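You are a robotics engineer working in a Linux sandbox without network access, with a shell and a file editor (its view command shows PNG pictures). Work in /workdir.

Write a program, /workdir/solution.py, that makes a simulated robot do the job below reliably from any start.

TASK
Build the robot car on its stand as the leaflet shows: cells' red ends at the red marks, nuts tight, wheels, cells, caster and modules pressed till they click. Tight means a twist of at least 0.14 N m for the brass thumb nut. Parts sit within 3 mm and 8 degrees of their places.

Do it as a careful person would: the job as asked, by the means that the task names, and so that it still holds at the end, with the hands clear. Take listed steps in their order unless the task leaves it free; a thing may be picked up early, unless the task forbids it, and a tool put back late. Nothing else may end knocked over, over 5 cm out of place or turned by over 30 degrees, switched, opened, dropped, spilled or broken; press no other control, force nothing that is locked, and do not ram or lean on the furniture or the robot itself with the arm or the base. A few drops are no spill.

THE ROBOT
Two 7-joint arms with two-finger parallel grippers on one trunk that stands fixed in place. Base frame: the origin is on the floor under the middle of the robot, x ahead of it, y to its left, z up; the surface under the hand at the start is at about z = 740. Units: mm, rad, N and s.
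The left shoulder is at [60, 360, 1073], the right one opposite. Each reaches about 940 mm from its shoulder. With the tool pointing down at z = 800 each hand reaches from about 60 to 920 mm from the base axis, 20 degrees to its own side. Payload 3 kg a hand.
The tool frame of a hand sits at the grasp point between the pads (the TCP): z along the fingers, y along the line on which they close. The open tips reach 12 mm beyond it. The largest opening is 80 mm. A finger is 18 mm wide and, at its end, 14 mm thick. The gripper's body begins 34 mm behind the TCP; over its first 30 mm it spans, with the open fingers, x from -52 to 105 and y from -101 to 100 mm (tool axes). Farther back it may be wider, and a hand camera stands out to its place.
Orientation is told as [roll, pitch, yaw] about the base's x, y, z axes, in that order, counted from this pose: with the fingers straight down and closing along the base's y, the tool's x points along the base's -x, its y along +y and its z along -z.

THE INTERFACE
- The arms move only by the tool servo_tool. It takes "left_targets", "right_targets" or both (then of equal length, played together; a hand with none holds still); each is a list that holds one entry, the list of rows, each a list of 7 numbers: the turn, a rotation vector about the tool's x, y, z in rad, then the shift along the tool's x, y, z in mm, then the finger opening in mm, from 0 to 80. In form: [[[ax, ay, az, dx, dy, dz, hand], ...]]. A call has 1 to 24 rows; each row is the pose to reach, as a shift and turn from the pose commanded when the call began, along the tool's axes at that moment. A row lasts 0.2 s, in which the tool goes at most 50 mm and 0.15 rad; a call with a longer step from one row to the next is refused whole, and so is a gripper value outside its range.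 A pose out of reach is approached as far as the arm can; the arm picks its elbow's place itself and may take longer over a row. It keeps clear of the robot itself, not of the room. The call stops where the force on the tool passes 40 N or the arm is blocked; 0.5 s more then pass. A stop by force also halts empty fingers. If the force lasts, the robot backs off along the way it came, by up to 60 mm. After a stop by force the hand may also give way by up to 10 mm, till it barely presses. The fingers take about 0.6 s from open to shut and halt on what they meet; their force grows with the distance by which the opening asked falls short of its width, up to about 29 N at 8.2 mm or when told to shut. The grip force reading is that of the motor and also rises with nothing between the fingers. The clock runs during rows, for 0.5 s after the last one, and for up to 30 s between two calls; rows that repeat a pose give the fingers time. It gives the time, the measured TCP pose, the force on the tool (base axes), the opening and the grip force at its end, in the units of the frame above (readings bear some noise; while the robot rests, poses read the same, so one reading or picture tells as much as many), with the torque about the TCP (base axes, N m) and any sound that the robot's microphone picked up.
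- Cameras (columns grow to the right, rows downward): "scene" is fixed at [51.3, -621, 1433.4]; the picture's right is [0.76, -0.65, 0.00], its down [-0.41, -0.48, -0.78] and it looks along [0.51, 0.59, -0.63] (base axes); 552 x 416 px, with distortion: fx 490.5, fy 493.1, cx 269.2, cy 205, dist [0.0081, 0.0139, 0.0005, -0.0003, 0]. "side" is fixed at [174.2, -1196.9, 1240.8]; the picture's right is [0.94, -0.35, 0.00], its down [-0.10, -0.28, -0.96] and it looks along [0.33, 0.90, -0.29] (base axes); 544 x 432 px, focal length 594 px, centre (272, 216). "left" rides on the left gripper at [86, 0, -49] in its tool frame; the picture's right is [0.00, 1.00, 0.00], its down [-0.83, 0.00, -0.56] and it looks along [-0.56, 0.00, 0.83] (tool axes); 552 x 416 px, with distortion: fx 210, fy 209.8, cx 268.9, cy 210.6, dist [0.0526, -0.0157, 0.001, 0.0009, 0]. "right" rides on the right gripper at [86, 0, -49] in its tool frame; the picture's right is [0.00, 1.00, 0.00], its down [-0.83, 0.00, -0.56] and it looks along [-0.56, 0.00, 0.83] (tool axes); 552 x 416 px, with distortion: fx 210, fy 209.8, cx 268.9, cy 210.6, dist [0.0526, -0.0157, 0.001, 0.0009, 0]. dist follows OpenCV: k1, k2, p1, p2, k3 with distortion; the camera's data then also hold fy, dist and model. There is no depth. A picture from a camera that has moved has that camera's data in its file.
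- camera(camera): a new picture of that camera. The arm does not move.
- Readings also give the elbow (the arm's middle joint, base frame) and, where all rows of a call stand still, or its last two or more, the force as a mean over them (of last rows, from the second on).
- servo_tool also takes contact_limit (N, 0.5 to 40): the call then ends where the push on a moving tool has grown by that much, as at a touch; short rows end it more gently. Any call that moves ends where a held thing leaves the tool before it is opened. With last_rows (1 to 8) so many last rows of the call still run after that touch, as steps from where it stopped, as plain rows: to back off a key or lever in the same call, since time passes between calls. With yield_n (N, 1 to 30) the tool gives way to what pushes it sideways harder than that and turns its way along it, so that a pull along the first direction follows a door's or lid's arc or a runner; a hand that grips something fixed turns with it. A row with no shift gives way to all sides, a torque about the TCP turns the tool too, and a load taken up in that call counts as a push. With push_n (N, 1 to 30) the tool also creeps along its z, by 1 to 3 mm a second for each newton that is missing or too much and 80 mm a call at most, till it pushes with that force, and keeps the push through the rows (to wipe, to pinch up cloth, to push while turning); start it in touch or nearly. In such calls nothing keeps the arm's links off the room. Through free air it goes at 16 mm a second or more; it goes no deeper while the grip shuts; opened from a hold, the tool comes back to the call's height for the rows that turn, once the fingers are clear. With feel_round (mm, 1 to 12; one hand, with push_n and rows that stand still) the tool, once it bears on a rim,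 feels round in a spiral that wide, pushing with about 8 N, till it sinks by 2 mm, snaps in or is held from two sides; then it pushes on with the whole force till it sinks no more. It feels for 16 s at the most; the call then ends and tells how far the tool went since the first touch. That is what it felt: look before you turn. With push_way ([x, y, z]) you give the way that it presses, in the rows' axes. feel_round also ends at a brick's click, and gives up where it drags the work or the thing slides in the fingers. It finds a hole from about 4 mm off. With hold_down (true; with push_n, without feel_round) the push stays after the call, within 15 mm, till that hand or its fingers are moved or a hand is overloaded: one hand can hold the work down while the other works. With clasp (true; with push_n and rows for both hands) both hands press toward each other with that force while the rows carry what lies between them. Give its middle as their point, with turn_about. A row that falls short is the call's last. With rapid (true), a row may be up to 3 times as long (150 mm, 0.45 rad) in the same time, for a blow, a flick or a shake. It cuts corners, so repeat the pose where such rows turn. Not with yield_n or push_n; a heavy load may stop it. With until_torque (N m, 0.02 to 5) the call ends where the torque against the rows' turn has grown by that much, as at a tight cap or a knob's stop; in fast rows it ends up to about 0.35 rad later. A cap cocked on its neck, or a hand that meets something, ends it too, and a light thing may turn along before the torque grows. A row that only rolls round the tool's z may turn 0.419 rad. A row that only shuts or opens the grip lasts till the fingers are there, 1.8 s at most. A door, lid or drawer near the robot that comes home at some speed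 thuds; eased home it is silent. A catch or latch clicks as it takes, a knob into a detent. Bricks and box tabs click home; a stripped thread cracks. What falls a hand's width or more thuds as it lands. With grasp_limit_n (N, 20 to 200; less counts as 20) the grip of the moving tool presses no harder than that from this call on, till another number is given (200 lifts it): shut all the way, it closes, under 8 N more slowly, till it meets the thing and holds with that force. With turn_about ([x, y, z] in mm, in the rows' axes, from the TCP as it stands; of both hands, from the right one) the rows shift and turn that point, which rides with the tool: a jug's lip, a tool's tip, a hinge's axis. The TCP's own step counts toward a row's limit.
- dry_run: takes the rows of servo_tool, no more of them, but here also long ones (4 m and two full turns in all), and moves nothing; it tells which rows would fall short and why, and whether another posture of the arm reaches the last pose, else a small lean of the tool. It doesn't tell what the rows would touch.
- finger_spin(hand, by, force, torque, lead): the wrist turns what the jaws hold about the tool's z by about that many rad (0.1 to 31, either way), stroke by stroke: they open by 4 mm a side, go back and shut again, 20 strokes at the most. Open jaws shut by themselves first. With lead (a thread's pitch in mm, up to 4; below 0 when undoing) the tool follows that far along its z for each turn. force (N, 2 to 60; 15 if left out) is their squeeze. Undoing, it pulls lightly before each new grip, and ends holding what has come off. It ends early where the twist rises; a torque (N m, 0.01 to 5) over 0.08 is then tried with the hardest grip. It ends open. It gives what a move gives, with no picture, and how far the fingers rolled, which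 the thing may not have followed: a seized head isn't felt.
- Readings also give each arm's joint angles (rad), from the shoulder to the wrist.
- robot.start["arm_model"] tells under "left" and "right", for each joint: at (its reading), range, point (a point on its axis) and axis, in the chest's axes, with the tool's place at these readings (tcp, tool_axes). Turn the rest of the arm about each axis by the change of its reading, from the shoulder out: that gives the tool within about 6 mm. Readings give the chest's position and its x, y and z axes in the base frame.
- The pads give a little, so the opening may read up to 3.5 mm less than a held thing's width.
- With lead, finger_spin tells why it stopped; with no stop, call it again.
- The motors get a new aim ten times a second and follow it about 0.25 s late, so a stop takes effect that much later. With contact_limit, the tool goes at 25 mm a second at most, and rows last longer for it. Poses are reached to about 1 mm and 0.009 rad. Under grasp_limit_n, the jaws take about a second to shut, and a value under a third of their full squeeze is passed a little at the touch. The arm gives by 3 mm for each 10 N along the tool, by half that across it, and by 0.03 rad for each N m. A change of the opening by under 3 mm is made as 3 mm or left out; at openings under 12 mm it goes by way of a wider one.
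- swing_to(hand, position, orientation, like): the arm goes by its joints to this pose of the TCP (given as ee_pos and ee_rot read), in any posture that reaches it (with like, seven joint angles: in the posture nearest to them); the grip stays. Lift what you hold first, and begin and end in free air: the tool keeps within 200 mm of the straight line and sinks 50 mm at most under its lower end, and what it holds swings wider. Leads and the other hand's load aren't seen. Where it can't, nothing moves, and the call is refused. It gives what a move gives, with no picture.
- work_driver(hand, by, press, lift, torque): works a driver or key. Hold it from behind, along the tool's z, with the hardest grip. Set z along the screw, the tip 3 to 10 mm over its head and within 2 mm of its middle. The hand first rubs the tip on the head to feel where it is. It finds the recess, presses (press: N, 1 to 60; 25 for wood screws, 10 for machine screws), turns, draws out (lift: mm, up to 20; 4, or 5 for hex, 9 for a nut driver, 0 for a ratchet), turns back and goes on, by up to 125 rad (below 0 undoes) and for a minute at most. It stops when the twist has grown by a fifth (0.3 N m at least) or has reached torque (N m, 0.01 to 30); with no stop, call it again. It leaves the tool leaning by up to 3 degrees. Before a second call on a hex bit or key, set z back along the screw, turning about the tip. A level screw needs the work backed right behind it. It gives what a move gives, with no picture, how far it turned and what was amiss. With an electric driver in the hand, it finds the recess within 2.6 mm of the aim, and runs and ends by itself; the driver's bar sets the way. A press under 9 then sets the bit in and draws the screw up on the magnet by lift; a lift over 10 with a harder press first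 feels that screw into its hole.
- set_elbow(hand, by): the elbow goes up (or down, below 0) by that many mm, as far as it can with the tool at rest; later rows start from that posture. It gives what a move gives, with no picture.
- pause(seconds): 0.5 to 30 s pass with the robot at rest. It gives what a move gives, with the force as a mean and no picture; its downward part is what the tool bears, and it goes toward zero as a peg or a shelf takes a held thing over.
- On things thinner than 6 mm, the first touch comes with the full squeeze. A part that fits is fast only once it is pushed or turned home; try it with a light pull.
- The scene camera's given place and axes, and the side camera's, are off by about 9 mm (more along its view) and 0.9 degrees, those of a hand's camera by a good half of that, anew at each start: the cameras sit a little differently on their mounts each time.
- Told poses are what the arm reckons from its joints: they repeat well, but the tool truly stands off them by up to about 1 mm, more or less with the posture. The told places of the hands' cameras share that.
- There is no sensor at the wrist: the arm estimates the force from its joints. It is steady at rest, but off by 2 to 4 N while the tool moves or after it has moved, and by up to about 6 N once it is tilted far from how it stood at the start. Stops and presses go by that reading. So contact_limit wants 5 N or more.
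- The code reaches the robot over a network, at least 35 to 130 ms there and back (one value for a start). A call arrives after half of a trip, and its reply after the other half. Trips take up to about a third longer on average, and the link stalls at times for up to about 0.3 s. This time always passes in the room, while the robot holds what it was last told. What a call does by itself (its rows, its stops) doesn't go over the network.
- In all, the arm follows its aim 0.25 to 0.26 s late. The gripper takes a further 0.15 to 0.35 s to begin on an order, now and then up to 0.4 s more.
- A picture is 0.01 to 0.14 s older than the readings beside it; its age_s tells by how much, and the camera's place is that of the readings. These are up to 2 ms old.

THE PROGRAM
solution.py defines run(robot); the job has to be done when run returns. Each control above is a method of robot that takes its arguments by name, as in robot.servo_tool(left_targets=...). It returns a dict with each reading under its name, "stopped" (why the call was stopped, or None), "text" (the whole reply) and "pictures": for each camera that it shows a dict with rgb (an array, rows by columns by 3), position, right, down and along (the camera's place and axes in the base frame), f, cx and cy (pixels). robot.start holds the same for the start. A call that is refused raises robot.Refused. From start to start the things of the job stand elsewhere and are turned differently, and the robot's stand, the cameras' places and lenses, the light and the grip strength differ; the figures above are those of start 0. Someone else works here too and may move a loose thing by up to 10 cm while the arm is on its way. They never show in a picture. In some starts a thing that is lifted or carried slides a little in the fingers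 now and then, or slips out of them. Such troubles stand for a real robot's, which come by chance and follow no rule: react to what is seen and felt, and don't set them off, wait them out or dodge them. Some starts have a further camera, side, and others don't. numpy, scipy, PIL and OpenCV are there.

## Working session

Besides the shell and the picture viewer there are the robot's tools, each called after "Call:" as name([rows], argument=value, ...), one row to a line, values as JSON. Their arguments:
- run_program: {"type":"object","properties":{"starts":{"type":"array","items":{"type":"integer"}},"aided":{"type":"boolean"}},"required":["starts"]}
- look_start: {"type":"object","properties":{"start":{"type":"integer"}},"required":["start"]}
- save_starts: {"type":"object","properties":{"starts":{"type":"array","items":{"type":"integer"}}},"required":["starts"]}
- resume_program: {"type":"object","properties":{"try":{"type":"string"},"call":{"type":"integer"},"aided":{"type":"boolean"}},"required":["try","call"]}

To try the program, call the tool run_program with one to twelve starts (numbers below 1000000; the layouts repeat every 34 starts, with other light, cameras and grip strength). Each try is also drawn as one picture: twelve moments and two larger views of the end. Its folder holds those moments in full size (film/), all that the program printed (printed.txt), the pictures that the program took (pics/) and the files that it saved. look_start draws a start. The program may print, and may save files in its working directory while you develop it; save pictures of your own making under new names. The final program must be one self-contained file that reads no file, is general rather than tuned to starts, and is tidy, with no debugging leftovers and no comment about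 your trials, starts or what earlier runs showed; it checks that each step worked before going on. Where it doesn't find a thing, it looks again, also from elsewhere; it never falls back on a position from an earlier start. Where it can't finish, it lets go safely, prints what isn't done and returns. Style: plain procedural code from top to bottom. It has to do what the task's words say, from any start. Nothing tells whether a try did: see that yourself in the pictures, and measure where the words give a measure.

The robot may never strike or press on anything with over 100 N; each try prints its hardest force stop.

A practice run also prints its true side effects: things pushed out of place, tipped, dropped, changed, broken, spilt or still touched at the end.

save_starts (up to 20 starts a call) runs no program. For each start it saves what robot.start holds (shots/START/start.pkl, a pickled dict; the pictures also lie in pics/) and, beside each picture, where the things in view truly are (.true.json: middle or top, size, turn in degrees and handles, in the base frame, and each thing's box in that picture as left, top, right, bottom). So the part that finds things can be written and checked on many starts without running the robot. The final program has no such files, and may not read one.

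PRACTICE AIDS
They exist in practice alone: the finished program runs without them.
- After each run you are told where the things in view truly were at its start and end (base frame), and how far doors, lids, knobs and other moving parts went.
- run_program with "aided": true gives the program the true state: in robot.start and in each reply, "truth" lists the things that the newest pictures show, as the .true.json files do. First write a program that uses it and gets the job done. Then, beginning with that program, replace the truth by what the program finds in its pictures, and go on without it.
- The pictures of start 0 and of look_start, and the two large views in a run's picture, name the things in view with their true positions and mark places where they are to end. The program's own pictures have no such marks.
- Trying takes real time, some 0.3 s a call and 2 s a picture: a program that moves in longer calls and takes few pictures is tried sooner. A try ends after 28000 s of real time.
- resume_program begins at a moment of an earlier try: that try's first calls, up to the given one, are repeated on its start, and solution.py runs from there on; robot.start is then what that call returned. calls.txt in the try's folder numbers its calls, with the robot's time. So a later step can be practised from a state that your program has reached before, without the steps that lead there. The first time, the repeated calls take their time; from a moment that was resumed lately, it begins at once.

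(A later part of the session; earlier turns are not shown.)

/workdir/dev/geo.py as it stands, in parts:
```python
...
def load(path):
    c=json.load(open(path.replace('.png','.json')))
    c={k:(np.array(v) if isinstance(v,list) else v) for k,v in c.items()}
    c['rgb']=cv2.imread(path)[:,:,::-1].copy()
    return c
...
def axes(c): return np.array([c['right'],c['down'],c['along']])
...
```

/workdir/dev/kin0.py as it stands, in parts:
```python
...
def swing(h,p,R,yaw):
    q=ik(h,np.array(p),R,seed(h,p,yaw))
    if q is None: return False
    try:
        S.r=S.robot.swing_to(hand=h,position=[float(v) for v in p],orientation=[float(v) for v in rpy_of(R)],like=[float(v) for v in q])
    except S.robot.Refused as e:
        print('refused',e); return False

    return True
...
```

View /workdir/v/c.png

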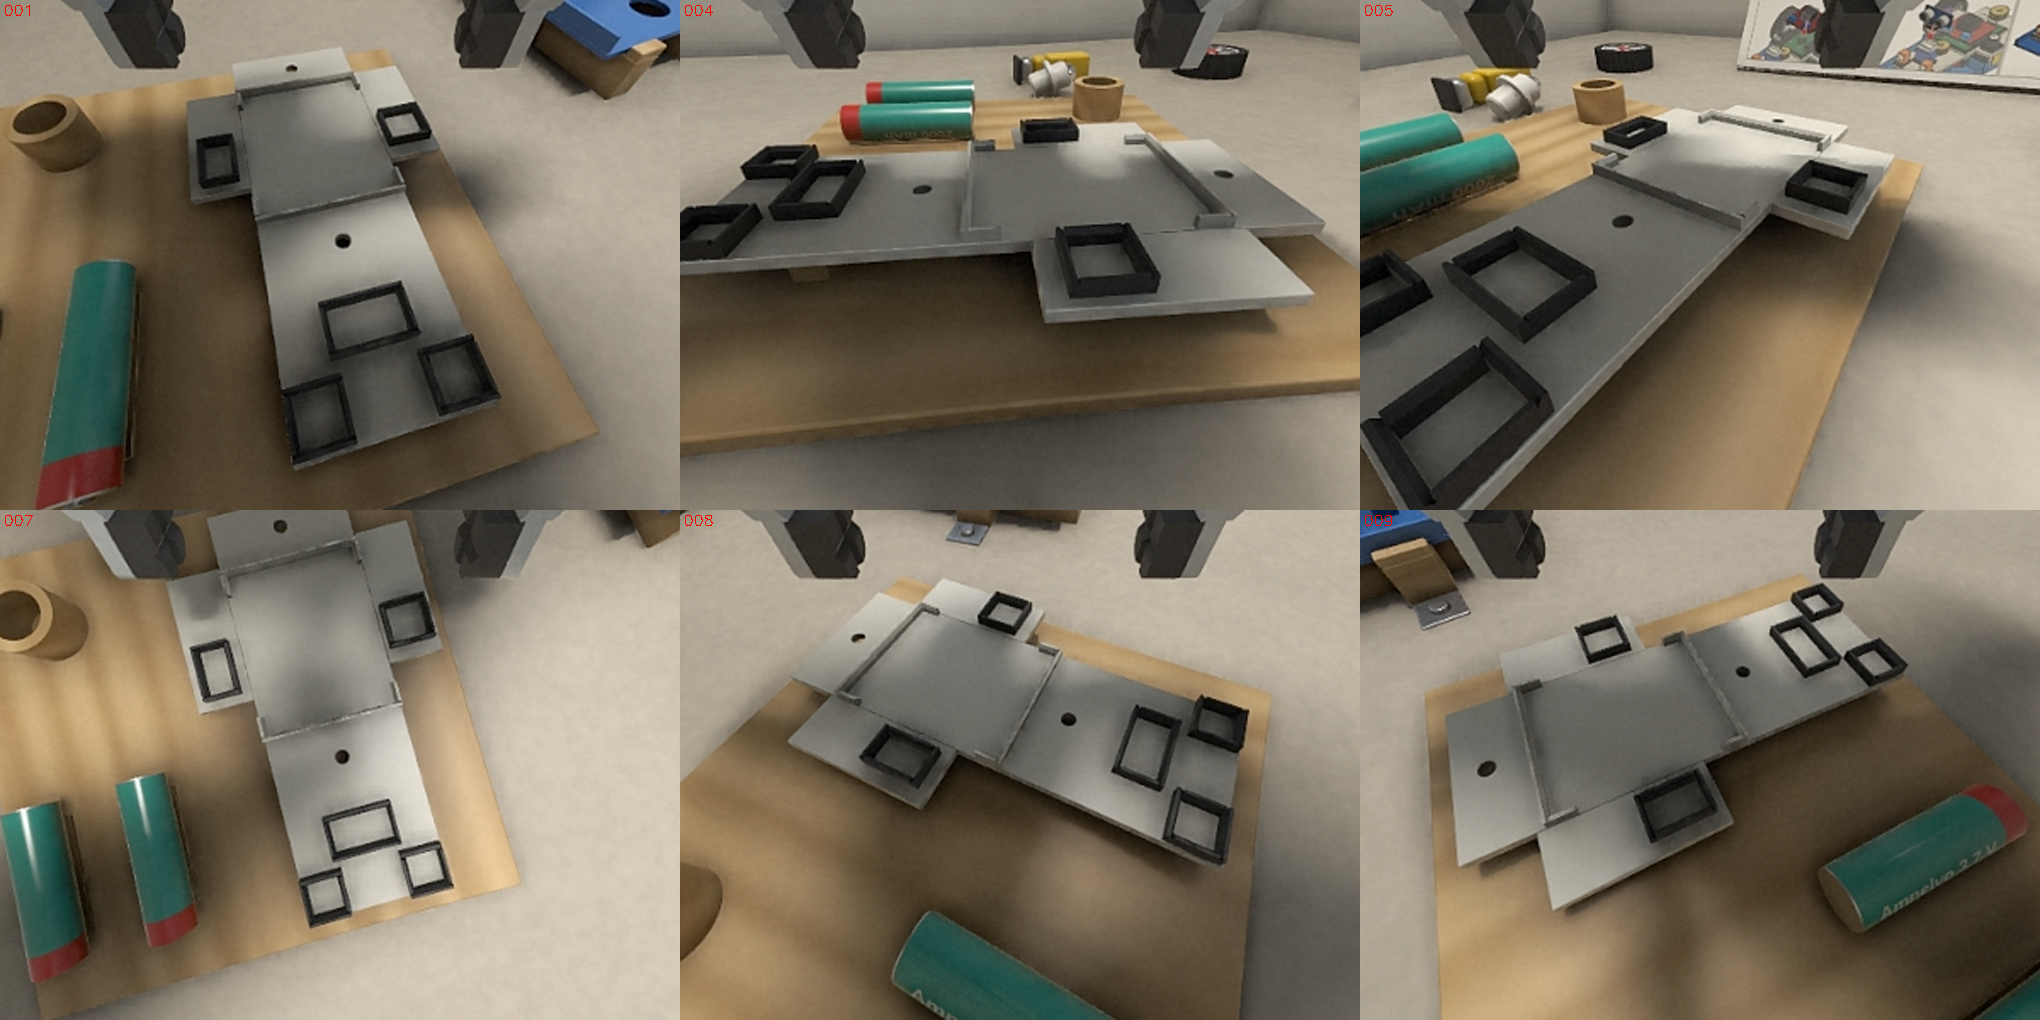

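View /workdir/v/a.png

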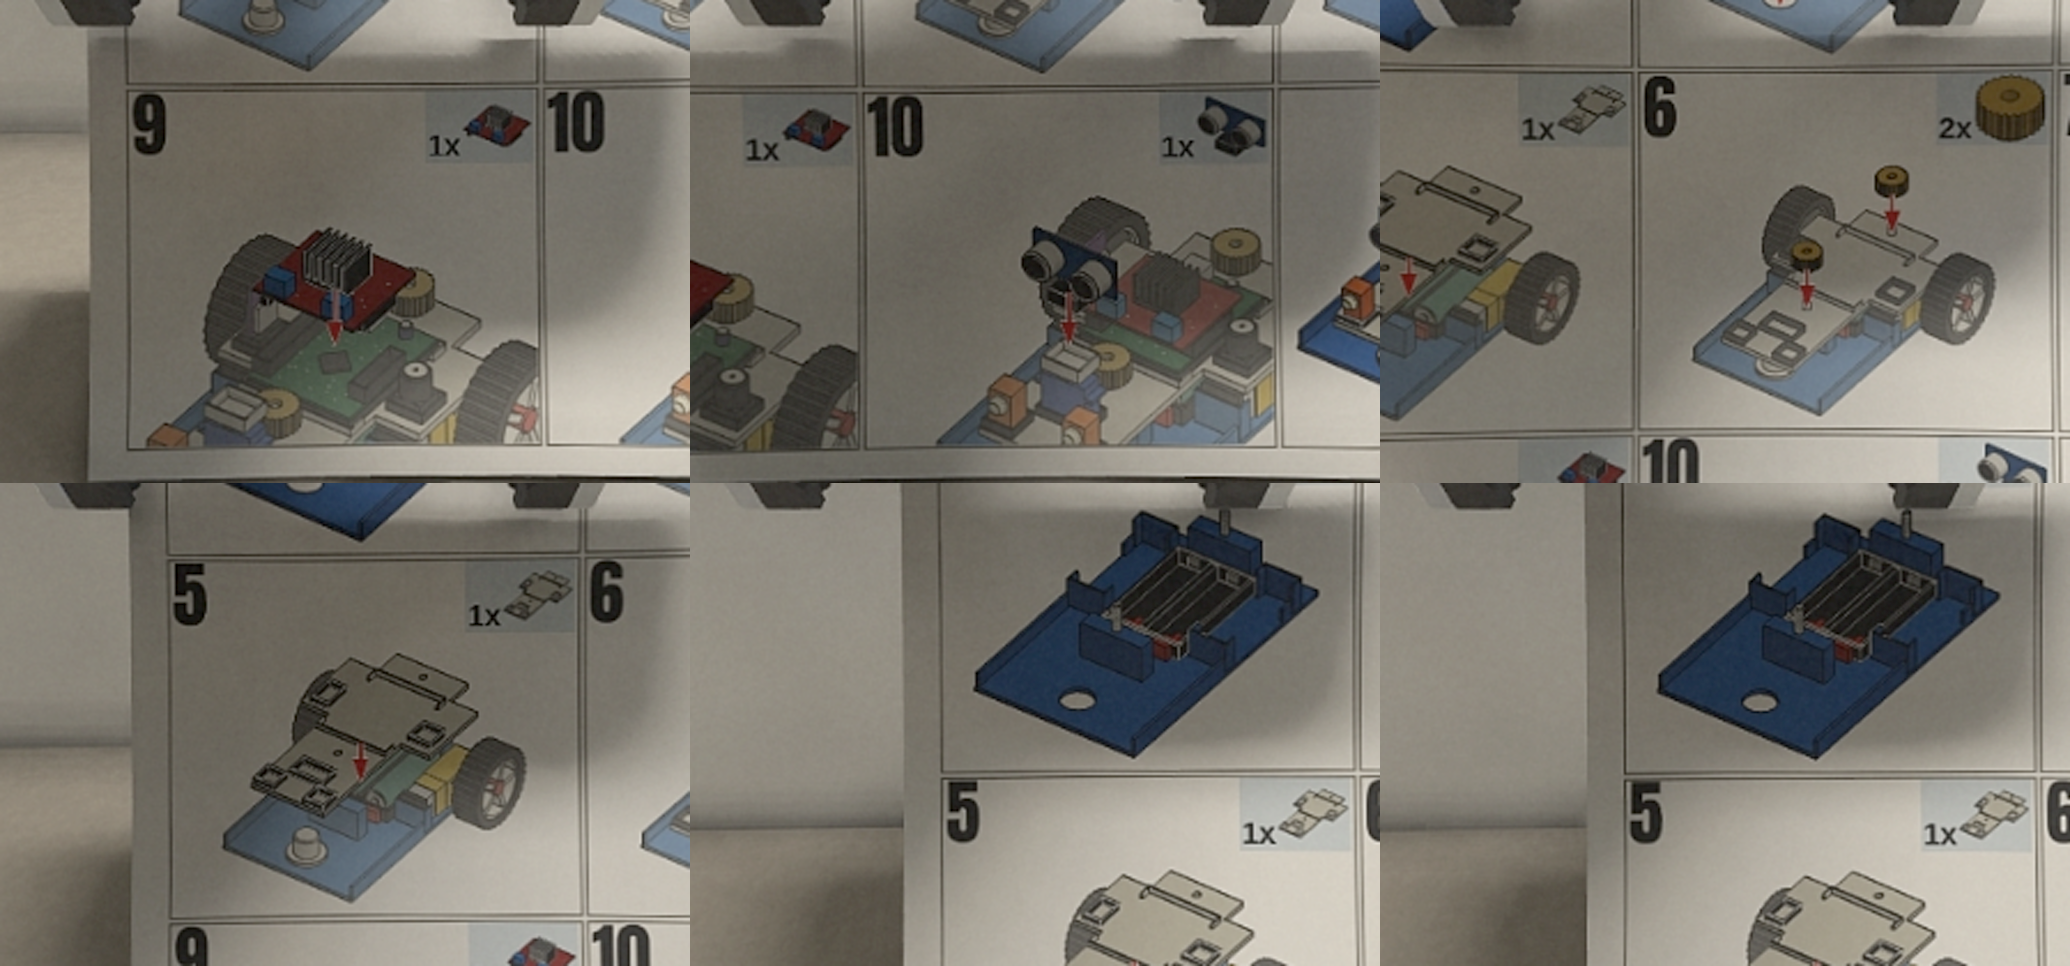

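```bash
cd /workdir
mkdir -p src; cat > src/a_geom.py <<'E'
import itertools

import cv2
import numpy as np
from scipy.spatial.transform import Rotation

TABLE = 740.0
X, Y, Z = np.eye(3)


# ---------------------------------------------------------------- poses

def frame(place=(0, 0, 0), turn=(0, 0, 0)):
    """A 4 x 4 pose from a place and a rotation (matrix or rotation vector)."""
    pose = np.eye(4)
    pose[:3, :3] = turn if np.ndim(turn) == 2 else cv2.Rodrigues(np.array(turn, float))[0]
    pose[:3, 3] = place
    return pose


def shift(x=0.0, y=0.0, z=0.0):
    return frame((x, y, z))


def spin(axis, degrees):
    return frame(turn=np.radians(degrees) * np.asarray(axis, float))


def inverse(pose):
    return frame(-pose[:3, :3].T @ pose[:3, 3], pose[:3, :3].T)


def carry(pose, points):
    return np.asarray(points) @ pose[:3, :3].T + pose[:3, 3]


def turn_of(pose):
    return Rotation.from_matrix(pose[:3, :3]).as_rotvec()


def heading(vector):
    return float(np.degrees(np.arctan2(vector[1], vector[0])))


def length(vector):
    return float(np.linalg.norm(vector))


def cross_matrix(v):
    return np.array([[0, -v[2], v[1]], [v[2], 0, -v[0]], [-v[1], v[0], 0.0]])


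def adjoint(pose):
    """Maps a small move (shift, turn) from a pose's own axes to its parent's."""
    turn = pose[:3, :3]
    return np.block([[turn, cross_matrix(pose[:3, 3]) @ turn], [np.zeros((3, 3)), turn]])


# ---------------------------------------------------------------- convex solids

def solid(normals, reach, faces, low, high, colour):
    normals = np.array(normals, float)
    size = np.linalg.norm(normals, axis=1)
    return {"normals": normals / size[:, None], "reach": np.array(reach) / size, "faces": np.array(faces),
            "corners": np.array(list(itertools.product(*zip(low, high))), float), "colour": np.array(colour, float)}


def box(xs, ys, zs, colour, bevel=0.0, cuts=()):
    """A box. All edges may be bevelled; a cut (normal, depth) chamfers one edge."""
    low, high = np.sort([xs, ys, zs]).T
    normals = [X, Y, Z, -X, -Y, -Z]
    depths = [0.0] * 6
    if bevel:
        cuts = [(a + b, bevel) for a, b in itertools.combinations(normals, 2) if a @ b == 0]
    for normal, depth in cuts:
        normals.append(np.array(normal, float))
        depths.append(depth)
    reach = [np.maximum(n * low, n * high).sum() - d for n, d in zip(normals, depths)]
    return solid(normals, reach, range(len(normals)), low, high, colour)


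def lathe(profile, colour, sides=20, smooth=False):
    """A convex body of revolution about z, from (radius, z) pairs going upward."""
    angles = np.arange(sides) * 2 * np.pi / sides
    fit = (2 + np.cos(np.pi / sides)) / 3
    normals, reach, faces = [-Z, Z], [-profile[0][1], profile[-1][1]], [0, 1]
    for k, ((r0, z0), (r1, z1)) in enumerate(zip(profile, profile[1:])):
        normals += [(np.cos(a) * (z1 - z0), np.sin(a) * (z1 - z0), (r0 - r1) * fit) for a in angles]
        reach += [(r0 * (z1 - z0) + z0 * (r0 - r1)) * fit] * sides
        faces += [2 if smooth else 2 + k] * sides
    r = max(radius for radius, _ in profile)
    return solid(normals, reach, faces, (-r, -r, profile[0][1]), (r, r, profile[-1][1]), colour)


def rod(radius, z0, z1, colour, sides=20):
    return lathe([(radius, z0), (radius, z1)], colour, sides)


def ball(radius, colour):
    angles = np.radians(np.linspace(-80, 80, 7))
    return lathe(list(zip(radius * 1.015 * np.cos(angles), radius * 1.015 * np.sin(angles))), colour, 14, True)


def placed(pose, body):
    normals = body["normals"] @ pose[:3, :3].T
    return dict(body, normals=normals, reach=body["reach"] + normals @ pose[:3, 3], corners=carry(pose, body["corners"]))


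def socket(x, y, half_x, half_y, wall, z0, z1, colour, chamfer):
    """Four walls round a pocket, chamfered on the inside."""
    walls = []
    for s in (1, -1):
        walls.append(box((x + s * half_x, x + s * (half_x + wall)), (y - half_y - wall, y + half_y + wall), (z0, z1),
                         colour, cuts=[((-s, 0, 1), chamfer)]))
        walls.append(box((x - half_x - wall, x + half_x + wall), (y + s * half_y, y + s * (half_y + wall)), (z0, z1),
                         colour, cuts=[((0, -s, 1), chamfer)]))
    return walls

E
cat > src/c_render.py <<'E'

# ---------------------------------------------------------------- drawing models into pictures

SUBPIXELS = np.array([(-0.375, -0.125), (0.125, -0.375), (0.375, 0.125), (-0.125, 0.375)])
LENSES = {}


def lens_of(picture):
    """The lens matrix, its distortion and the rays through four spots of each pixel."""
    matrix = np.array([[picture["f"], 0, picture["cx"]], [0, picture.get("fy", picture["f"]), picture["cy"]], [0, 0, 1.0]])
    dist = np.array(picture.get("dist", np.zeros(5)), float)
    key = matrix.tobytes() + dist.tobytes()
    if key not in LENSES:
        rows, columns = picture["rgb"].shape[:2]
        spots = np.mgrid[:rows, :columns][::-1].transpose(1, 2, 0)[None] + SUBPIXELS[:, None, None]
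        flat = cv2.undistortPoints(spots.reshape(-1, 1, 2), matrix, dist).reshape(4, rows, columns, 2)
        rays = np.stack([flat[..., 0], flat[..., 1], np.ones(flat.shape[:3])]).astype(np.float32)
        LENSES[key] = {"matrix": matrix, "dist": dist, "rays": rays, "size": np.array([columns, rows])}
    return LENSES[key]


def project(lens, points):
    """Pixels of points given in the camera's axes."""
    points = np.atleast_2d(points)
    flat = np.clip(points[:, :2] / np.maximum(points[:, 2:], 1.0), -1.6, 1.6)
    square = np.minimum((flat ** 2).sum(1, keepdims=True), 2.6)
    k1, k2, p1, p2 = lens["dist"][:4]
    bent = flat * (1 + k1 * square + k2 * square ** 2 + 2 * flat @ [[p2], [p1]]) + square * [p2, p1]
    return bent * lens["matrix"].diagonal()[:2] + lens["matrix"][:2, 2]


def window_of(lens, points, margin):
    """The part of the picture that holds these points: left, top, right, bottom."""
    pixels = project(lens, points)
    low = np.clip(pixels.min(0) - margin, 0, lens["size"])
    high = np.clip(pixels.max(0) + margin + 1, 0, lens["size"])
    return np.r_[low, high].astype(int)


def corners_of(model):
    return np.concatenate([body["corners"] for body in model])


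def draw(lens, items, window, spots=4):
    """Ray-casts items (model, pose in the camera's axes). Gives each spot's face and nearness, and the faces."""
    rays = lens["rays"][:, :spots, window[1]:window[3], window[0]:window[2]]
    near = np.zeros(rays.shape[1:], np.float32)
    label = np.zeros(rays.shape[1:], np.int32)
    owners, colours, normals = [-1], [np.ones(3)], [np.zeros(3)]
    for index, (model, pose) in enumerate(items):
        for body in model:
            corners = carry(pose, body["corners"])
            bounds = window_of(lens, corners, 2 + 0.01 * (window[2] - window[0])) - np.tile(window[:2], 2)
            x0, y0, x1, y1 = np.clip(bounds, 0, np.tile(window[2:] - window[:2], 2))
            if x1 <= x0 or y1 <= y0 or corners[:, 2].max() < 5:
                continue
            turned = body["normals"] @ pose[:3, :3].T
            reach = body["reach"] + turned @ pose[:3, 3] + 1e-6
            front = reach < 0
            if not front.any():
                continue
            slopes = (turned / reach[:, None]).astype(np.float32)
            part = rays[:, :, y0:y1, x0:x1].reshape(3, -1)
            entries = slopes[front] @ part
            entry = entries.min(0)
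            hit = np.flatnonzero(entry > np.maximum((slopes[~front] @ part).max(0), near[:, y0:y1, x0:x1].ravel()))
            if len(hit):
                where = np.unravel_index(hit, (spots, y1 - y0, x1 - x0))
                faces, numbers = np.unique(body["faces"][front], return_inverse=True)
                near[:, y0:y1, x0:x1][where] = entry[hit]
                label[:, y0:y1, x0:x1][where] = len(owners) + numbers[entries[:, hit].argmin(0)]
                owners += [index] * len(faces)
                colours += [body["colour"]] * len(faces)
                normals += [turned[front][numbers == k].mean(0) for k in range(len(faces))]
    return {"label": label, "near": near, "owners": np.array(owners), "colours": np.array(colours, np.float32),
            "normals": np.array(normals), "rays": rays}


def blur(image, sigma):
    return cv2.GaussianBlur(image, (0, 0), sigma, borderType=cv2.BORDER_REPLICATE)


def paint(seen, drawing, sigma):
    """The drawing with each face in the colours that the picture has there."""
    label = drawing["label"]
    count = len(drawing["owners"])
    top, bottom = label.max(0).astype(np.float32), label.min(0).astype(np.float32)
    kernel = np.ones((3, 3), np.uint8)
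    weight = np.where(cv2.dilate(top, kernel) == cv2.erode(bottom, kernel), 1, np.where(top == bottom, 0.15, 0.02))
    weighted = np.dstack([seen * weight[..., None], weight]).astype(np.float32)
    sums = np.stack([np.bincount(label.ravel(), np.tile(weighted[..., k].ravel(), len(label)), count) for k in range(4)], 1)
    sums /= len(label)
    kinds = np.unique(np.c_[drawing["owners"], drawing["colours"]], axis=0, return_inverse=True)[1].ravel()
    pooled = np.stack([np.bincount(kinds, sums[:, k]) for k in range(4)], 1)[kinds]
    pooled += 0.5 * np.c_[drawing["colours"] * np.median(seen, (0, 1)), np.ones(count)]
    means = (sums[:, :3] + 1.5 * pooled[:, :3] / pooled[:, 3:]) / (sums[:, 3:] + 1.5)
    painted = np.zeros_like(seen)
    shares = np.bincount(label.ravel(), minlength=count)
    large = shares > 60 * len(label)
    for plane in label:
        painted += np.where(large[:, None], 0, means).astype(np.float32)[plane] / len(label)
    for face in np.flatnonzero(large):
        cover = (label == face).mean(0, dtype=np.float32)
        x, y, w, h = cv2.boundingRect((cover > 0).astype(np.uint8))
        cover = cover[y:y + h, x:x + w, None]
        span = 2 * int(1.3 * sigma) + 1
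        local = cv2.blur(cv2.blur(weighted[y:y + h, x:x + w] * cover, (span, span)), (span, span))
        painted[y:y + h, x:x + w] += cover * (local[..., :3] + 0.01 * means[face]) / (local[..., 3:] + 0.01)
    return painted, means


def edge_terms(view, items, count, sigma):
    """Compares the first items with the picture along their edges.

    For each it gives the normal equations of a small move in the camera's axes, and how well its edges agree.
    """
    lens = view["lens"]
    points = np.concatenate([carry(pose, corners_of(model)) for model, pose in items[:count]])
    window = window_of(lens, points, 6 + 4 * sigma)
    if min(window[2:] - window[:2]) < 8:
        return [(np.zeros((6, 6)), np.zeros(6), 0.0, 0.0)] * count
    seen = view["rgb"][window[1]:window[3], window[0]:window[2]]
    drawing = draw(lens, items, window, 4 if sigma < 1.5 else 1)
    painted = blur(paint(seen, drawing, 3 + 2 * sigma)[0], 0.75)
    seen_band, model_band = (blur(image, sigma) - blur(image, 2 * sigma + 1) for image in (seen, painted))
    slope_x, slope_y = (cv2.Sobel(model_band, -1, dx, 1 - dx, scale=0.125) for dx in (1, 0))
    slopes = [slope_x, slope_y]
    seen_slopes = [cv2.Sobel(seen_band, -1, dx, 1 - dx, scale=0.125) for dx in (1, 0)]
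    reach = 1.5 + sigma
    model_power = blur(sum((s * s).sum(2) for s in slopes), reach)
    seen_power = blur(sum((s * s).sum(2) for s in seen_slopes), reach)
    common = blur(sum((a * b).sum(2) for a, b in zip(slopes, seen_slopes)), reach)
    floor = (1.6 / sigma) ** 2
    agreement = common / np.sqrt((model_power + 0.1 * floor) * (seen_power + 0.1 * floor))
    weight = np.clip(0.4 + 0.6 * agreement, 0.15, 1) ** 2 / (0.5 * (model_power + seen_power) + floor)

    kernel = np.ones((2 * int(1.5 + sigma) + 1,) * 2, np.uint8)
    owner = drawing["owners"][drawing["label"][0]]
    nearest = cv2.dilate(drawing["near"][0], kernel)
    faces = drawing["label"][0].astype(np.float32)
    usable = (cv2.dilate(faces, kernel) != cv2.erode(faces, kernel)) & view["open"][window[1]:window[3], window[0]:window[2]]
    terms = []
    for index in range(count):
        own = cv2.dilate(np.where(owner == index, drawing["near"][0], 0), kernel)
        at = np.nonzero(usable & (own > 0) & (own >= nearest))
        x, y, w = drawing["rays"][0, 0][at], drawing["rays"][1, 0][at], own[at]
        zero = np.zeros_like(w)
        flow_x = lens["matrix"][0, 0] * np.stack([w, zero, -x * w, -x * y, 1 + x * x, -y], 1)
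        flow_y = lens["matrix"][1, 1] * np.stack([zero, w, -y * w, -1 - y * y, x * y, x], 1)
        rows = -(slope_x[at][:, :, None] * flow_x[:, None] + slope_y[at][:, :, None] * flow_y[:, None]).astype(float)
        scaled = (rows * weight[at][:, None, None]).reshape(-1, 6)
        shown = model_power[at] / (model_power[at] + floor)
        terms.append((scaled.T @ rows.reshape(-1, 6), scaled.T @ (seen_band - model_band)[at].ravel(),
                      float((shown * agreement[at]).sum()), float(shown.sum())))
    return terms

E
cat > dev/vt.py <<'E'
import sys,glob,pickle,time
for f in ('a_geom','c_render'): exec(open(f'/workdir/src/{f}.py').read())
np.set_printoptions(precision=2,suppress=True,linewidth=160)
def mkview(p):
    cam=frame(p['position'],Rotation.from_matrix(np.array([p['right'],p['down'],p['along']]).T).as_matrix())
    op=np.ones(p['rgb'].shape[:2],bool)
    return dict(lens=lens_of(p),rgb=p['rgb'].astype(np.float32),told=cam,open=op,p=p)
def views(pat,mask=True):
    V=[mkview(pickle.load(open(f,'rb'))) for f in sorted(glob.glob('/workdir/runs/'+pat+'.pkl'))]
    if mask:
        for v in V: v['open'][268:]=False
    return V
def cam(v,mount): return v['told']@mount@v.get('own',np.eye(4))
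def joint(sets,mount,sigmas,free_mount=True,pw=1e-2):
    """sets: list of [model,pose,views]"""
    for sg in sigmas:
        n=6*len(sets)+6;H=np.zeros((n,n));g=np.zeros(n);ag=[]
        for k,(m,T,V) in enumerate(sets):
            a=b=0
            for v in V:
                C=inverse(cam(v,mount))@T
                h,gg,a1,b1=edge_terms(v,[(m,C)],1,sg)[0];a+=a1;b+=b1
                J=np.zeros((6,n));J[:,6*k:6*k+6]=adjoint(C);J[:,-6:]=-np.eye(6)*free_mount
                H+=J.T@h@J;g+=J.T@gg
            ag.append(a/max(b,1))
        d=np.linalg.solve(H+np.diag(np.tile([pw]*3+[pw*1e3]*3,n//6)),g)*1.2
        for k,s in enumerate(sets): s[1]=s[1]@frame(d[6*k:6*k+3],d[6*k+3:6*k+6])
        mount=mount@frame(d[-6:-3],d[-3:])
    return mount,np.array(ag)
def overlay(v,items,z=4,margin=10,win=None):
    lens=v['lens']
    if win is None: win=window_of(lens,carry(items[0][1],corners_of(items[0][0])),margin)
    img=v['rgb'][win[1]:win[3],win[0]:win[2]]
    img=(255*(np.clip(cv2.resize(img,None,fx=z,fy=z,interpolation=cv2.INTER_CUBIC),0,255)/255)**0.7).astype(np.uint8)
    ys,xs=np.mgrid[:img.shape[0],:img.shape[1]]
    uv=np.stack([(xs+0.5+0.5)/z-0.5+win[0],(ys+0.5+0.5)/z-0.5+win[1]],-1)
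    fl=cv2.undistortPoints(uv.reshape(-1,1,2),lens['matrix'],lens['dist']).reshape(1,*xs.shape,2)
    M=lens['matrix'].copy();M[:2,2]=(M[:2,2]-win[:2]+0.5)*z-0.5;M[0,0]*=z;M[1,1]*=z
    L=dict(matrix=M,dist=lens['dist'],rays=np.stack([fl[...,0],fl[...,1],np.ones(fl.shape[:3])]).astype(np.float32),size=np.array(xs.shape[::-1]))
    lab=draw(L,items,np.r_[0,0,L['size']],1)['label'][0]
    e=np.zeros(lab.shape,bool);e[1:]|=lab[1:]!=lab[:-1];e[:,1:]|=lab[:,1:]!=lab[:,:-1]
    img[e]=(img[e]*0.35+np.array([0,255,60])*0.65).astype(np.uint8)
    return img[::-1,::-1,::-1]
def tile(ims,out,W=1900):
    rows=[];cur=[]
    for i in ims:
        if cur and sum(c.shape[1] for c in cur)+i.shape[1]>W: rows.append(cur);cur=[]
        cur.append(i)
    rows.append(cur);R=[]
    W=max(sum(c.shape[1] for c in r) for r in rows)
    for r in rows:
        h=max(c.shape[0] for c in r);a=np.zeros((h,W,3),np.uint8);x=0
        for c in r: a[:c.shape[0],x:x+c.shape[1]]=c;x+=c.shape[1]
        R.append(a)
    cv2.imwrite('/workdir/v/'+out+'.png',np.vstack(R))
def coarse(m,V,mount,cands,sg=3):
    best=[]
    for T in cands:
        s=[[m,T,V]];_,a=joint(s,mount,[4,3,3,2,2,1.4],False);best.append((a[0],s[0][1]))
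    best.sort(key=lambda b:-b[0]);return best[0][1],[round(b[0],2) for b in best]
E
cat > dev/t1.py <<'E'
from vt import *
OR=(1.3,.6,.25);WH=(1.2,1.25,1.3)
lamp=[box((-6,6),(-6,6),(0,21),OR,0.5),placed(shift(-7.5,0,14.5),ball(4.5,WH))]
V=views('005_start5/*_lamp')
t=time.time()
# bulb to -x, lying on a y face
for yaw in range(0,360,90):
  for s in(1,-1):
    T=shift(486,-381,746)@spin(Z,yaw+9)@spin(X,90*s)@shift(3,0,-10.5)
    S=[[lamp,T,V[::2]]]
    m,a=joint(S,np.eye(4),[6,5,4,3,3,2,2,1.4,1,1])
    print(yaw,s,a,m[:3,3],np.degrees(turn_of(m)),carry(S[0][1],[-3,0,10.5]),time.time()-t)
E
cd dev; export OMP_NUM_THREADS=1 OPENBLAS_NUM_THREADS=1; python3 t1.py
```

```text
0 1 [0.19] [ 0.27  1.34 -0.7 ] [ 1.39 -0.58 -2.93] [ 484.53 -378.42  747.  ] 0.4668459892272949
0 -1 [0.17] [ 2.91  4.78 -0.68] [ 2.77 -1.83  4.65] [ 485.49 -379.54  748.86] 0.9335148334503174
90 1 [0.58] [-0.01 -4.54 -2.2 ] [ 0.7  -0.23 -0.52] [ 486.91 -380.34  745.51] 1.3911800384521484
90 -1 [0.65] [ 0.5  -5.44 -2.08] [ 0.4  -0.5  -0.82] [ 486.85 -380.34  745.15] 1.8740990161895752
180 1 [0.16] [-3.3  -0.89  3.69] [ 0.38  2.52 -3.42] [ 488.26 -379.33  746.63] 2.4079976081848145
180 -1 [0.2] [ 1.21 -1.46 -5.13] [ 0.5  -0.99 -2.21] [ 487.01 -377.2   746.53] 2.8761446475982666
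270 1 [0.18] [ 1.06 10.91  0.53] [  7.34  -1.09 -13.92] [ 485.53 -376.98  751.7 ] 3.4001152515411377
270 -1 [0.19] [1.65 2.22 5.64] [  3.1   -2.17 -14.39] [ 485.34 -376.87  748.  ] 3.8908722400665283
```

```bash
cd /workdir; python3 - <<'E'
s=open('src/c_render.py').read()
s=s.replace('''    owners, colours, normals = [-1], [np.ones(3)], [np.zeros(3)]
    for index, (model, pose) in enumerate(items):
        for body in model:
''','''    owners, colours = [-1], [np.ones(3)]
    for index, (model, pose) in enumerate(items):
        for body in model:
            faces = len(owners) + body["faces"]
            owners += [index] * (body["faces"][-1] + 1)
            colours += [body["colour"]] * (body["faces"][-1] + 1)
''')
a=s.index('            if len(hit):');b=s.index('def blur')
s=s[:a]+'''            where = np.unravel_index(hit, (spots, y1 - y0, x1 - x0))
            near[:, y0:y1, x0:x1][where] = entry[hit]
            label[:, y0:y1, x0:x1][where] = faces[front][entries[:, hit].argmin(0)]
    return {"label": label, "near": near, "owners": np.array(owners), "colours": np.array(colours, np.float32), "rays": rays}


'''+s[b:]
open('src/c_render.py','w').write(s)
E
cat >> dev/vt.py <<'E'
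def shapefit(fn,P,T,V,mount,sigmas,fixed=(),own=False,pose=True,mask=None):
    keys=[k for k in P if k not in fixed];n=len(keys);P=dict(P);P0=dict(P)
    for sg in sigmas:
        H=np.zeros((n+6,n+6));g=np.zeros(n+6);e=0.25*sg
        m=fn(**P);pert=[(fn(**{**P,k:P[k]+e}),fn(**{**P,k:P[k]-e})) for k in keys]
        for v in V:
            C=inverse(cam(v,mount))@T;lens=v['lens']
            if own:
                for _ in range(2):
                    h,gg,_,_=edge_terms(v,[(m,C)],1,sg)[0];A=adjoint(frame(carry(C,corners_of(m).mean(0))))
                    cur=v.get('tw',np.zeros(6));pr=np.diag([own]*3+[own*1e5]*3)
                    d=np.linalg.solve(A.T@h@A+pr,A.T@gg-pr@cur);v['tw']=cur+d;x=A@v['tw'];v['own']=inverse(frame(x[:3],x[3:]));C=inverse(cam(v,mount))@T
            w=window_of(lens,carry(C,corners_of(m)),6+4*sg)
            if min(w[2:]-w[:2])<8: continue
            seen=v['rgb'][w[1]:w[3],w[0]:w[2]];D=draw(lens,[(m,C)],w);pt,means=paint(seen,D,3+2*sg);means=means.astype(np.float32)
            band=lambda i:blur(i,sg)-blur(i,2*sg+1)
            mb=band(blur(pt,.75));sb=band(seen)
            gr=lambda b:[cv2.Sobel(b,-1,dx,1-dx,scale=.125) for dx in(1,0)]
            gm,gs=gr(mb),gr(sb);r=1.5+sg;fl=(1.6/sg)**2
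            mp=blur(sum((s*s).sum(2) for s in gm),r);sp=blur(sum((s*s).sum(2) for s in gs),r);cm=blur(sum((a*b).sum(2) for a,b in zip(gm,gs)),r)
            W=np.clip(.4+.6*cm/np.sqrt((mp+.1*fl)*(sp+.1*fl)),.15,1)**2/(.5*(mp+sp)+fl)*v['open'][w[1]:w[3],w[0]:w[2]]
            def diff(a,b,ee):
                la,lb=draw(lens,[a],w)['label'],draw(lens,[b],w)['label'];ch=la!=lb
                d=np.zeros(la.shape+(3,),np.float32);d[ch]=means[la[ch]]-means[lb[ch]]
                return band(blur(d.mean(0),.75)).ravel()/(2*ee)
            J=[diff((a,C),(b,C),e) for a,b in pert]
            for k in range(6):
                d=np.zeros(6);d[k]=e if k<3 else e/max(15,np.abs(corners_of(m)).max()*.6)
                J.append(diff((m,C@frame(d[:3],d[3:])),(m,C@frame(-d[:3],-d[3:])),d[k])*pose)
            J=np.array(J,np.float64);Wr=np.repeat(W.ravel(),3)
            H+=(J*Wr)@J.T;g+=(J*Wr)@(sb-mb).ravel()
        lam=np.r_[[1.]*n,[1.]*3,[1e3]*3]
        d=np.linalg.solve(H+np.diag(lam),g)*1.2
        for k,x in zip(keys,d): P[k]+=float(np.clip(x,-1,1))
        T=T@frame(d[n:n+3],d[n+3:])
    print(' '.join(f'{k}={P[k]:.2f}' for k in P))
    return P,T
def rectify(v,mount,T,z,xr,yr,s=6,grid=10):
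    xs=np.arange(xr[1],xr[0],-1/s);ys=np.arange(yr[1],yr[0],-1/s)
    Xg,Yg=np.meshgrid(xs,ys,indexing='ij');Pt=np.stack([Xg,Yg,np.full(Xg.shape,z)],-1).reshape(-1,3)
    uv=project(v['lens'],carry(inverse(cam(v,mount))@T,Pt)).reshape(*Xg.shape,2).astype(np.float32)
    img=cv2.remap(v['rgb'],uv[...,0],uv[...,1],cv2.INTER_CUBIC);img=(255*(np.clip(img,0,255)/255)**.65).astype(np.uint8)[:,:,::-1].copy()
    o=img.copy()
    for x in range(int(np.ceil(xr[0]/grid))*grid,int(xr[1])+1,grid):
        r=int(round((xr[1]-x)*s));cv2.line(o,(0,r),(o.shape[1],r),(0,255,0),1)
    for y in range(int(np.ceil(yr[0]/grid))*grid,int(yr[1])+1,grid):
        c=int(round((yr[1]-y)*s));cv2.line(o,(c,0),(c,o.shape[0]),(0,255,0),1)
    img=cv2.addWeighted(o,.35,img,.65,0)
    for x in range(int(np.ceil(xr[0]/grid))*grid,int(xr[1])+1,grid): cv2.putText(img,str(x),(0,int((xr[1]-x)*s)+4),0,.4,(0,255,255),1)
    for y in range(int(np.ceil(yr[0]/grid))*grid,int(yr[1])+1,grid): cv2.putText(img,str(y),(int((yr[1]-y)*s)-10,10),0,.4,(0,255,255),1)
    return img
E
cat > dev/pm.py <<'E'
from vt import *
OR=(1.3,.6,.25);WH=(1.2,1.25,1.3);BK=(.25,.27,.3);BL=(.25,.4,.95);SB=(.3,.6,1.05);SI=(1.1,1.1,1.1);PU=(.6,.35,.9);YE=(1.25,1,.15);GR=(.15,.5,.25);RD=(1.1,.25,.22);BR=(.95,.7,.15);TE=(.25,.85,.75)
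ALONG_X=spin(Y,90);ALONG_Y=spin(X,-90)
def lamp(hx=6,hy=6,h=21,bx=-7.5,bz=14.5,br=4.5):
    return [box((-hx,hx),(-hy,hy),(0,h),OR,0.4),placed(shift(bx,0,bz),ball(br,WH))]
def servo(hx=6,hy=11.5,h=22,ty=15.5,t0=16,t1=18,nr=5,s0=26,s1=34,sx=8.3,sy=11.2,w=2,fl=28):
    return [box((-hx,hx),(-hy,hy),(0,h),BL,0.4),box((-hx+.1,hx-.1),(-ty,ty),(t0,t1),BL),rod(nr,h,s0,WH),box((-sx+.2,sx-.2),(-sy+.2,sy-.2),(s0+.1,fl),WH)]+socket(0,0,sx-w,sy-w,w,s0,s1,WH,1.3)
def sonar(px=5.5,py=8,ph=8,b0=3.2,b1=4.8,by=22.5,bz0=8,bz1=28,cr=8,cy=13,cz=18,cx=-8.8):
    return [box((-px,px),(-py,py),(0,ph),BK),box((b0,b1),(-by,by),(bz0,bz1),SB)]+[placed(shift(0,s*cy,cz)@ALONG_X,rod(cr,cx,b0,SI)) for s in(1,-1)]
def buzzer(hb=7,h0=6,r=6.5,h=19,dr=5):
    return [box((-hb,hb),(-hb,hb),(0,h0),BK),lathe([(r,h0),(r,h-1),(r-1,h-.1)],BK),rod(dr,h-1,h,WH)]
def radio(bx=9,by=5,bh=7,px=7.5,py=.8,h=33,cx=6,cy=2.5,c0=9,c1=23):
    return [box((-bx,bx),(-by,by),(0,bh),BK),box((-px,px),(-py,py),(bh,h),PU),box((-cx,cx),(-cy,cy),(c0,c1),SI)]
def motor(g0=-5,g1=32,hy=9.5,h=22,b0=-16,b1=-5.5,by=9,c0=-28,c1=-17,cy=8.5,k0=-32,k1=-29,ky=9.5,sx=21,sr=2.7,sl=23.5,bev=1,bb=2.5,cb=3,bh=10.5,ch=10):
    return [box((g0,g1),(-hy,hy),(0,h),YE,bev),box((b0,b1),(-by,by),(h/2-bh,h/2+bh),YE,bb),box((c0,c1),(-cy,cy),(h/2-ch,h/2+ch),SI,cb),box((k0,k1),(-ky,ky),(0,h),BK,.6),placed(shift(sx,0,h/2)@ALONG_Y,rod(sr,hy,sl,WH,12))]
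def nut(r=10.3,z0=4,h=14,cr=6.5,hr=2.5):
    return [rod(r,z0,h,BR),rod(cr,0,z0,BR),rod(hr,h-1,h+.05,BK,12)]
def caster(fr=14,fh=3,kr=9,kh=16,sr=9.5,sh=-12,br=6.5,bz=-12.5):
    return [rod(fr,0,fh,WH,24),lathe([(kr,fh),(kr,kh-1),(kr-1,kh)],WH),lathe([(sr-2,sh),(sr,sh+2),(sr,0)],WH),placed(shift(z=bz),ball(br,SI))]
def wheel(r=28.6,h=20,ro=22,ri=20.5,hub=5.5,sw=2,hh=20.2):
    m=[rod(r,0,h,BK,30),rod(ro,h-1,h+.05,WH,30),rod(ri,h-1,h+.1,(.3,.3,.31),30),rod(hub,h-1,hh+.2,RD)]
    return m+[placed(spin(Z,72*k),box((3,ri+.5),(-sw,sw),(h-1,h+.15),WH)) for k in range(5)]
def defaults(fn):
    import inspect
    return {k:float(p.default) for k,p in inspect.signature(fn).parameters.items()}
def lying(c,yaw,fn,rots):
    m=fn();cs=corners_of(m);mid=(cs.min(0)+cs.max(0))/2
    return [shift(*c)@spin(Z,yaw+a)@r@shift(*-mid) for a in (0,90,180,270) for r in rots]
E
cat > dev/t2.py <<'E'
from pm import *
m=frame((.5,-5.44,-2.08),np.radians((.4,-.5,-.82)))
side=[spin(X,90),spin(X,-90)];sideY=[spin(Y,90)]
J={'lamp':(lamp,(486.8,-380.3,745.5),-99,side),'servo':(servo,(431.5,-297.5,747),-43,sideY),'sonar':(sonar,(673,-517,747),-25,[spin(Y,-90)]),'buzzer':(buzzer,(764,-418,747),-174,sideY),'radio':(radio,(785,-303,744),-30,side[:1]),'motor':(motor,(553,-253,751),-3,[np.eye(4),spin(X,180)]),'nut':(nut,(696,-390,747),0,[np.eye(4)]),'wheel':(wheel,(660,-264,750),-124,[np.eye(4)])}
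sets=[]
for n,(fn,c,yaw,rots) in J.items():
    V=views(f'005_start5/*_{n}')
    T,sc=coarse(fn(),V[::3],m,lying(c,yaw,fn,rots));sets.append([fn(),T,V]);print(n,sc)
m,a=joint(sets,m,[2,1.4,1.4,1,1]);print(a,m[:3,3],np.degrees(turn_of(m)))
Ps={n:defaults(J[n][0]) for n in J}
for rnd in range(2):
    for s,n in zip(sets,J):
        print(n,end=' ');Ps[n],s[1]=shapefit(J[n][0],Ps[n],s[1],s[2],m,[1.6,1.2,1] if rnd==0 else [1,.8,.8],own=3*rnd);s[0]=J[n][0](**Ps[n])
    if rnd==0: m,a=joint(sets,m,[1,1,1]);print(a,m[:3,3],np.degrees(turn_of(m)))
for s,n in zip(sets,J): print(n,s[1][:3,3],s[1][2,:3],np.array([v['tw'][:3] for v in s[2]]).std(0))
pickle.dump((m,Ps,[s[1] for s in sets]),open('fit5.pkl','wb'))
tile([overlay(v,[(s[0],inverse(cam(v,m))@s[1])],3 if n not in('motor','wheel') else 2,4) for s,n in zip(sets,J) for v in (s[2][0],s[2][3],s[2][-2])],'a')
E
cd dev; export OMP_NUM_THREADS=1 OPENBLAS_NUM_THREADS=1; time python3 t2.py
```

```text
lamp [np.float64(0.8), np.float64(0.66), np.float64(0.41), np.float64(0.36), np.float64(0.36), np.float64(0.35), np.float64(0.34), np.float64(0.33)]
servo [np.float64(0.68), np.float64(0.36), np.float64(0.28), np.float64(0.27)]
sonar [np.float64(0.77), np.float64(0.16), np.float64(0.16), np.float64(0.12)]
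buzzer [np.float64(0.81), np.float64(0.41), np.float64(0.37), np.float64(0.3)]
radio [np.float64(0.6), np.float64(0.54), np.float64(0.49), np.float64(0.32)]
motor [np.float64(0.59), np.float64(0.4), np.float64(0.25), np.float64(0.23), np.float64(0.23), np.float64(0.2), np.float64(0.2), np.float64(0.17)]
nut [np.float64(0.76), np.float64(0.76), np.float64(0.76), np.float64(0.76)]
wheel [np.float64(0.74), np.float64(0.68), np.float64(0.66), np.float64(0.65)]
[0.82 0.68 0.73 0.79 0.62 0.56 0.63 0.63] [-0.82 -5.25 -2.94] [ 0.3   0.29 -0.07]
lamp hx=5.93 hy=6.04 h=20.85 bx=-6.72 bz=14.39 br=4.51
servo hx=5.98 hy=11.43 h=22.67 ty=15.48 t0=15.94 t1=17.89 nr=5.20 s0=26.73 s1=33.91 sx=8.49 sy=10.91 w=2.24 fl=28.98
sonar px=5.61 py=7.96 ph=8.17 b0=3.53 b1=5.23 by=22.49 bz0=8.05 bz1=28.99 cr=8.44 cy=12.71 cz=18.29 cx=-9.47
buzzer hb=6.90 h0=6.84 r=6.73 h=19.34 dr=5.32
radio bx=8.74 by=5.03 bh=7.20 px=8.56 py=0.66 h=33.07 cx=6.86 cy=3.15 c0=9.50 c1=22.99
motor g0=-6.62 g1=30.10 hy=9.47 h=22.44 b0=-17.72 b1=-6.97 by=8.57 c0=-29.42 c1=-18.41 cy=8.48 k0=-33.68 k1=-30.26 ky=9.21 sx=19.13 sr=2.51 sl=23.41 bev=1.35 bb=2.08 cb=2.89 bh=10.38 ch=9.97
nut r=10.70 z0=4.02 h=14.02 cr=6.42 hr=2.77
wheel r=28.88 h=19.26 ro=21.69 ri=19.90 hub=5.97 sw=2.02 hh=19.38
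[0.84 0.79 0.85 0.86 0.8  0.62 0.71 0.71] [-0.71 -5.75 -2.68] [ 0.11  0.22 -0.08]
lamp hx=5.93 hy=5.96 h=20.82 bx=-6.74 bz=14.45 br=4.55
servo hx=5.95 hy=11.43 h=22.70 ty=15.53 t0=15.99 t1=17.82 nr=5.26 s0=26.79 s1=33.86 sx=8.50 sy=10.67 w=2.25 fl=29.40
sonar px=5.78 py=7.89 ph=8.00 b0=3.61 b1=5.34 by=22.45 bz0=7.97 bz1=28.87 cr=8.99 cy=12.32 cz=18.23 cx=-8.96
buzzer hb=6.90 h0=6.81 r=6.78 h=19.08 dr=5.27
radio bx=8.72 by=4.97 bh=6.99 px=9.00 py=0.65 h=32.79 cx=6.86 cy=3.16 c0=9.30 c1=22.77
motor g0=-6.24 g1=30.48 hy=9.46 h=22.43 b0=-17.48 b1=-6.50 by=8.39 c0=-29.12 c1=-17.75 cy=8.32 k0=-33.33 k1=-29.76 ky=9.29 sx=19.64 sr=2.54 sl=23.55 bev=1.49 bb=1.96 cb=3.00 bh=10.28 ch=9.97
nut r=10.65 z0=3.76 h=14.00 cr=6.57 hr=2.77
wheel r=28.85 h=19.17 ro=21.73 ri=19.93 hub=5.97 sw=2.00 hh=19.25
lamp [ 497.32 -377.43  745.44] [ 0.01 -1.    0.01] [0.1 0.1 0.4]
servo [ 443.38 -285.51  745.69] [-1.   -0.    0.08] [0.12 0.14 0.56]
sonar [ 664.97 -532.17  748.21] [ 1. -0.  0.] [0.07 0.1  0.3 ]
buzzer [ 774.52 -416.17  746.55] [-1.   -0.01  0.01] [0.19 0.15 0.35]
radio [ 771.5  -294.18  745.16] [-0.    1.   -0.08] [0.13 0.14 0.45]
motor [ 555.43 -245.45  761.25] [ 0.  0. -1.] [0.16 0.21 0.73]
nut [ 696.86 -389.51  739.73] [-0.01  0.01  1.  ] [0.1  0.2  0.96]
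wheel [ 660.72 -263.55  739.88] [-0. -0.  1.] [0.1  0.22 0.37]
real	1m9.222s
user	1m8.606s
sys	0m0.468s
```

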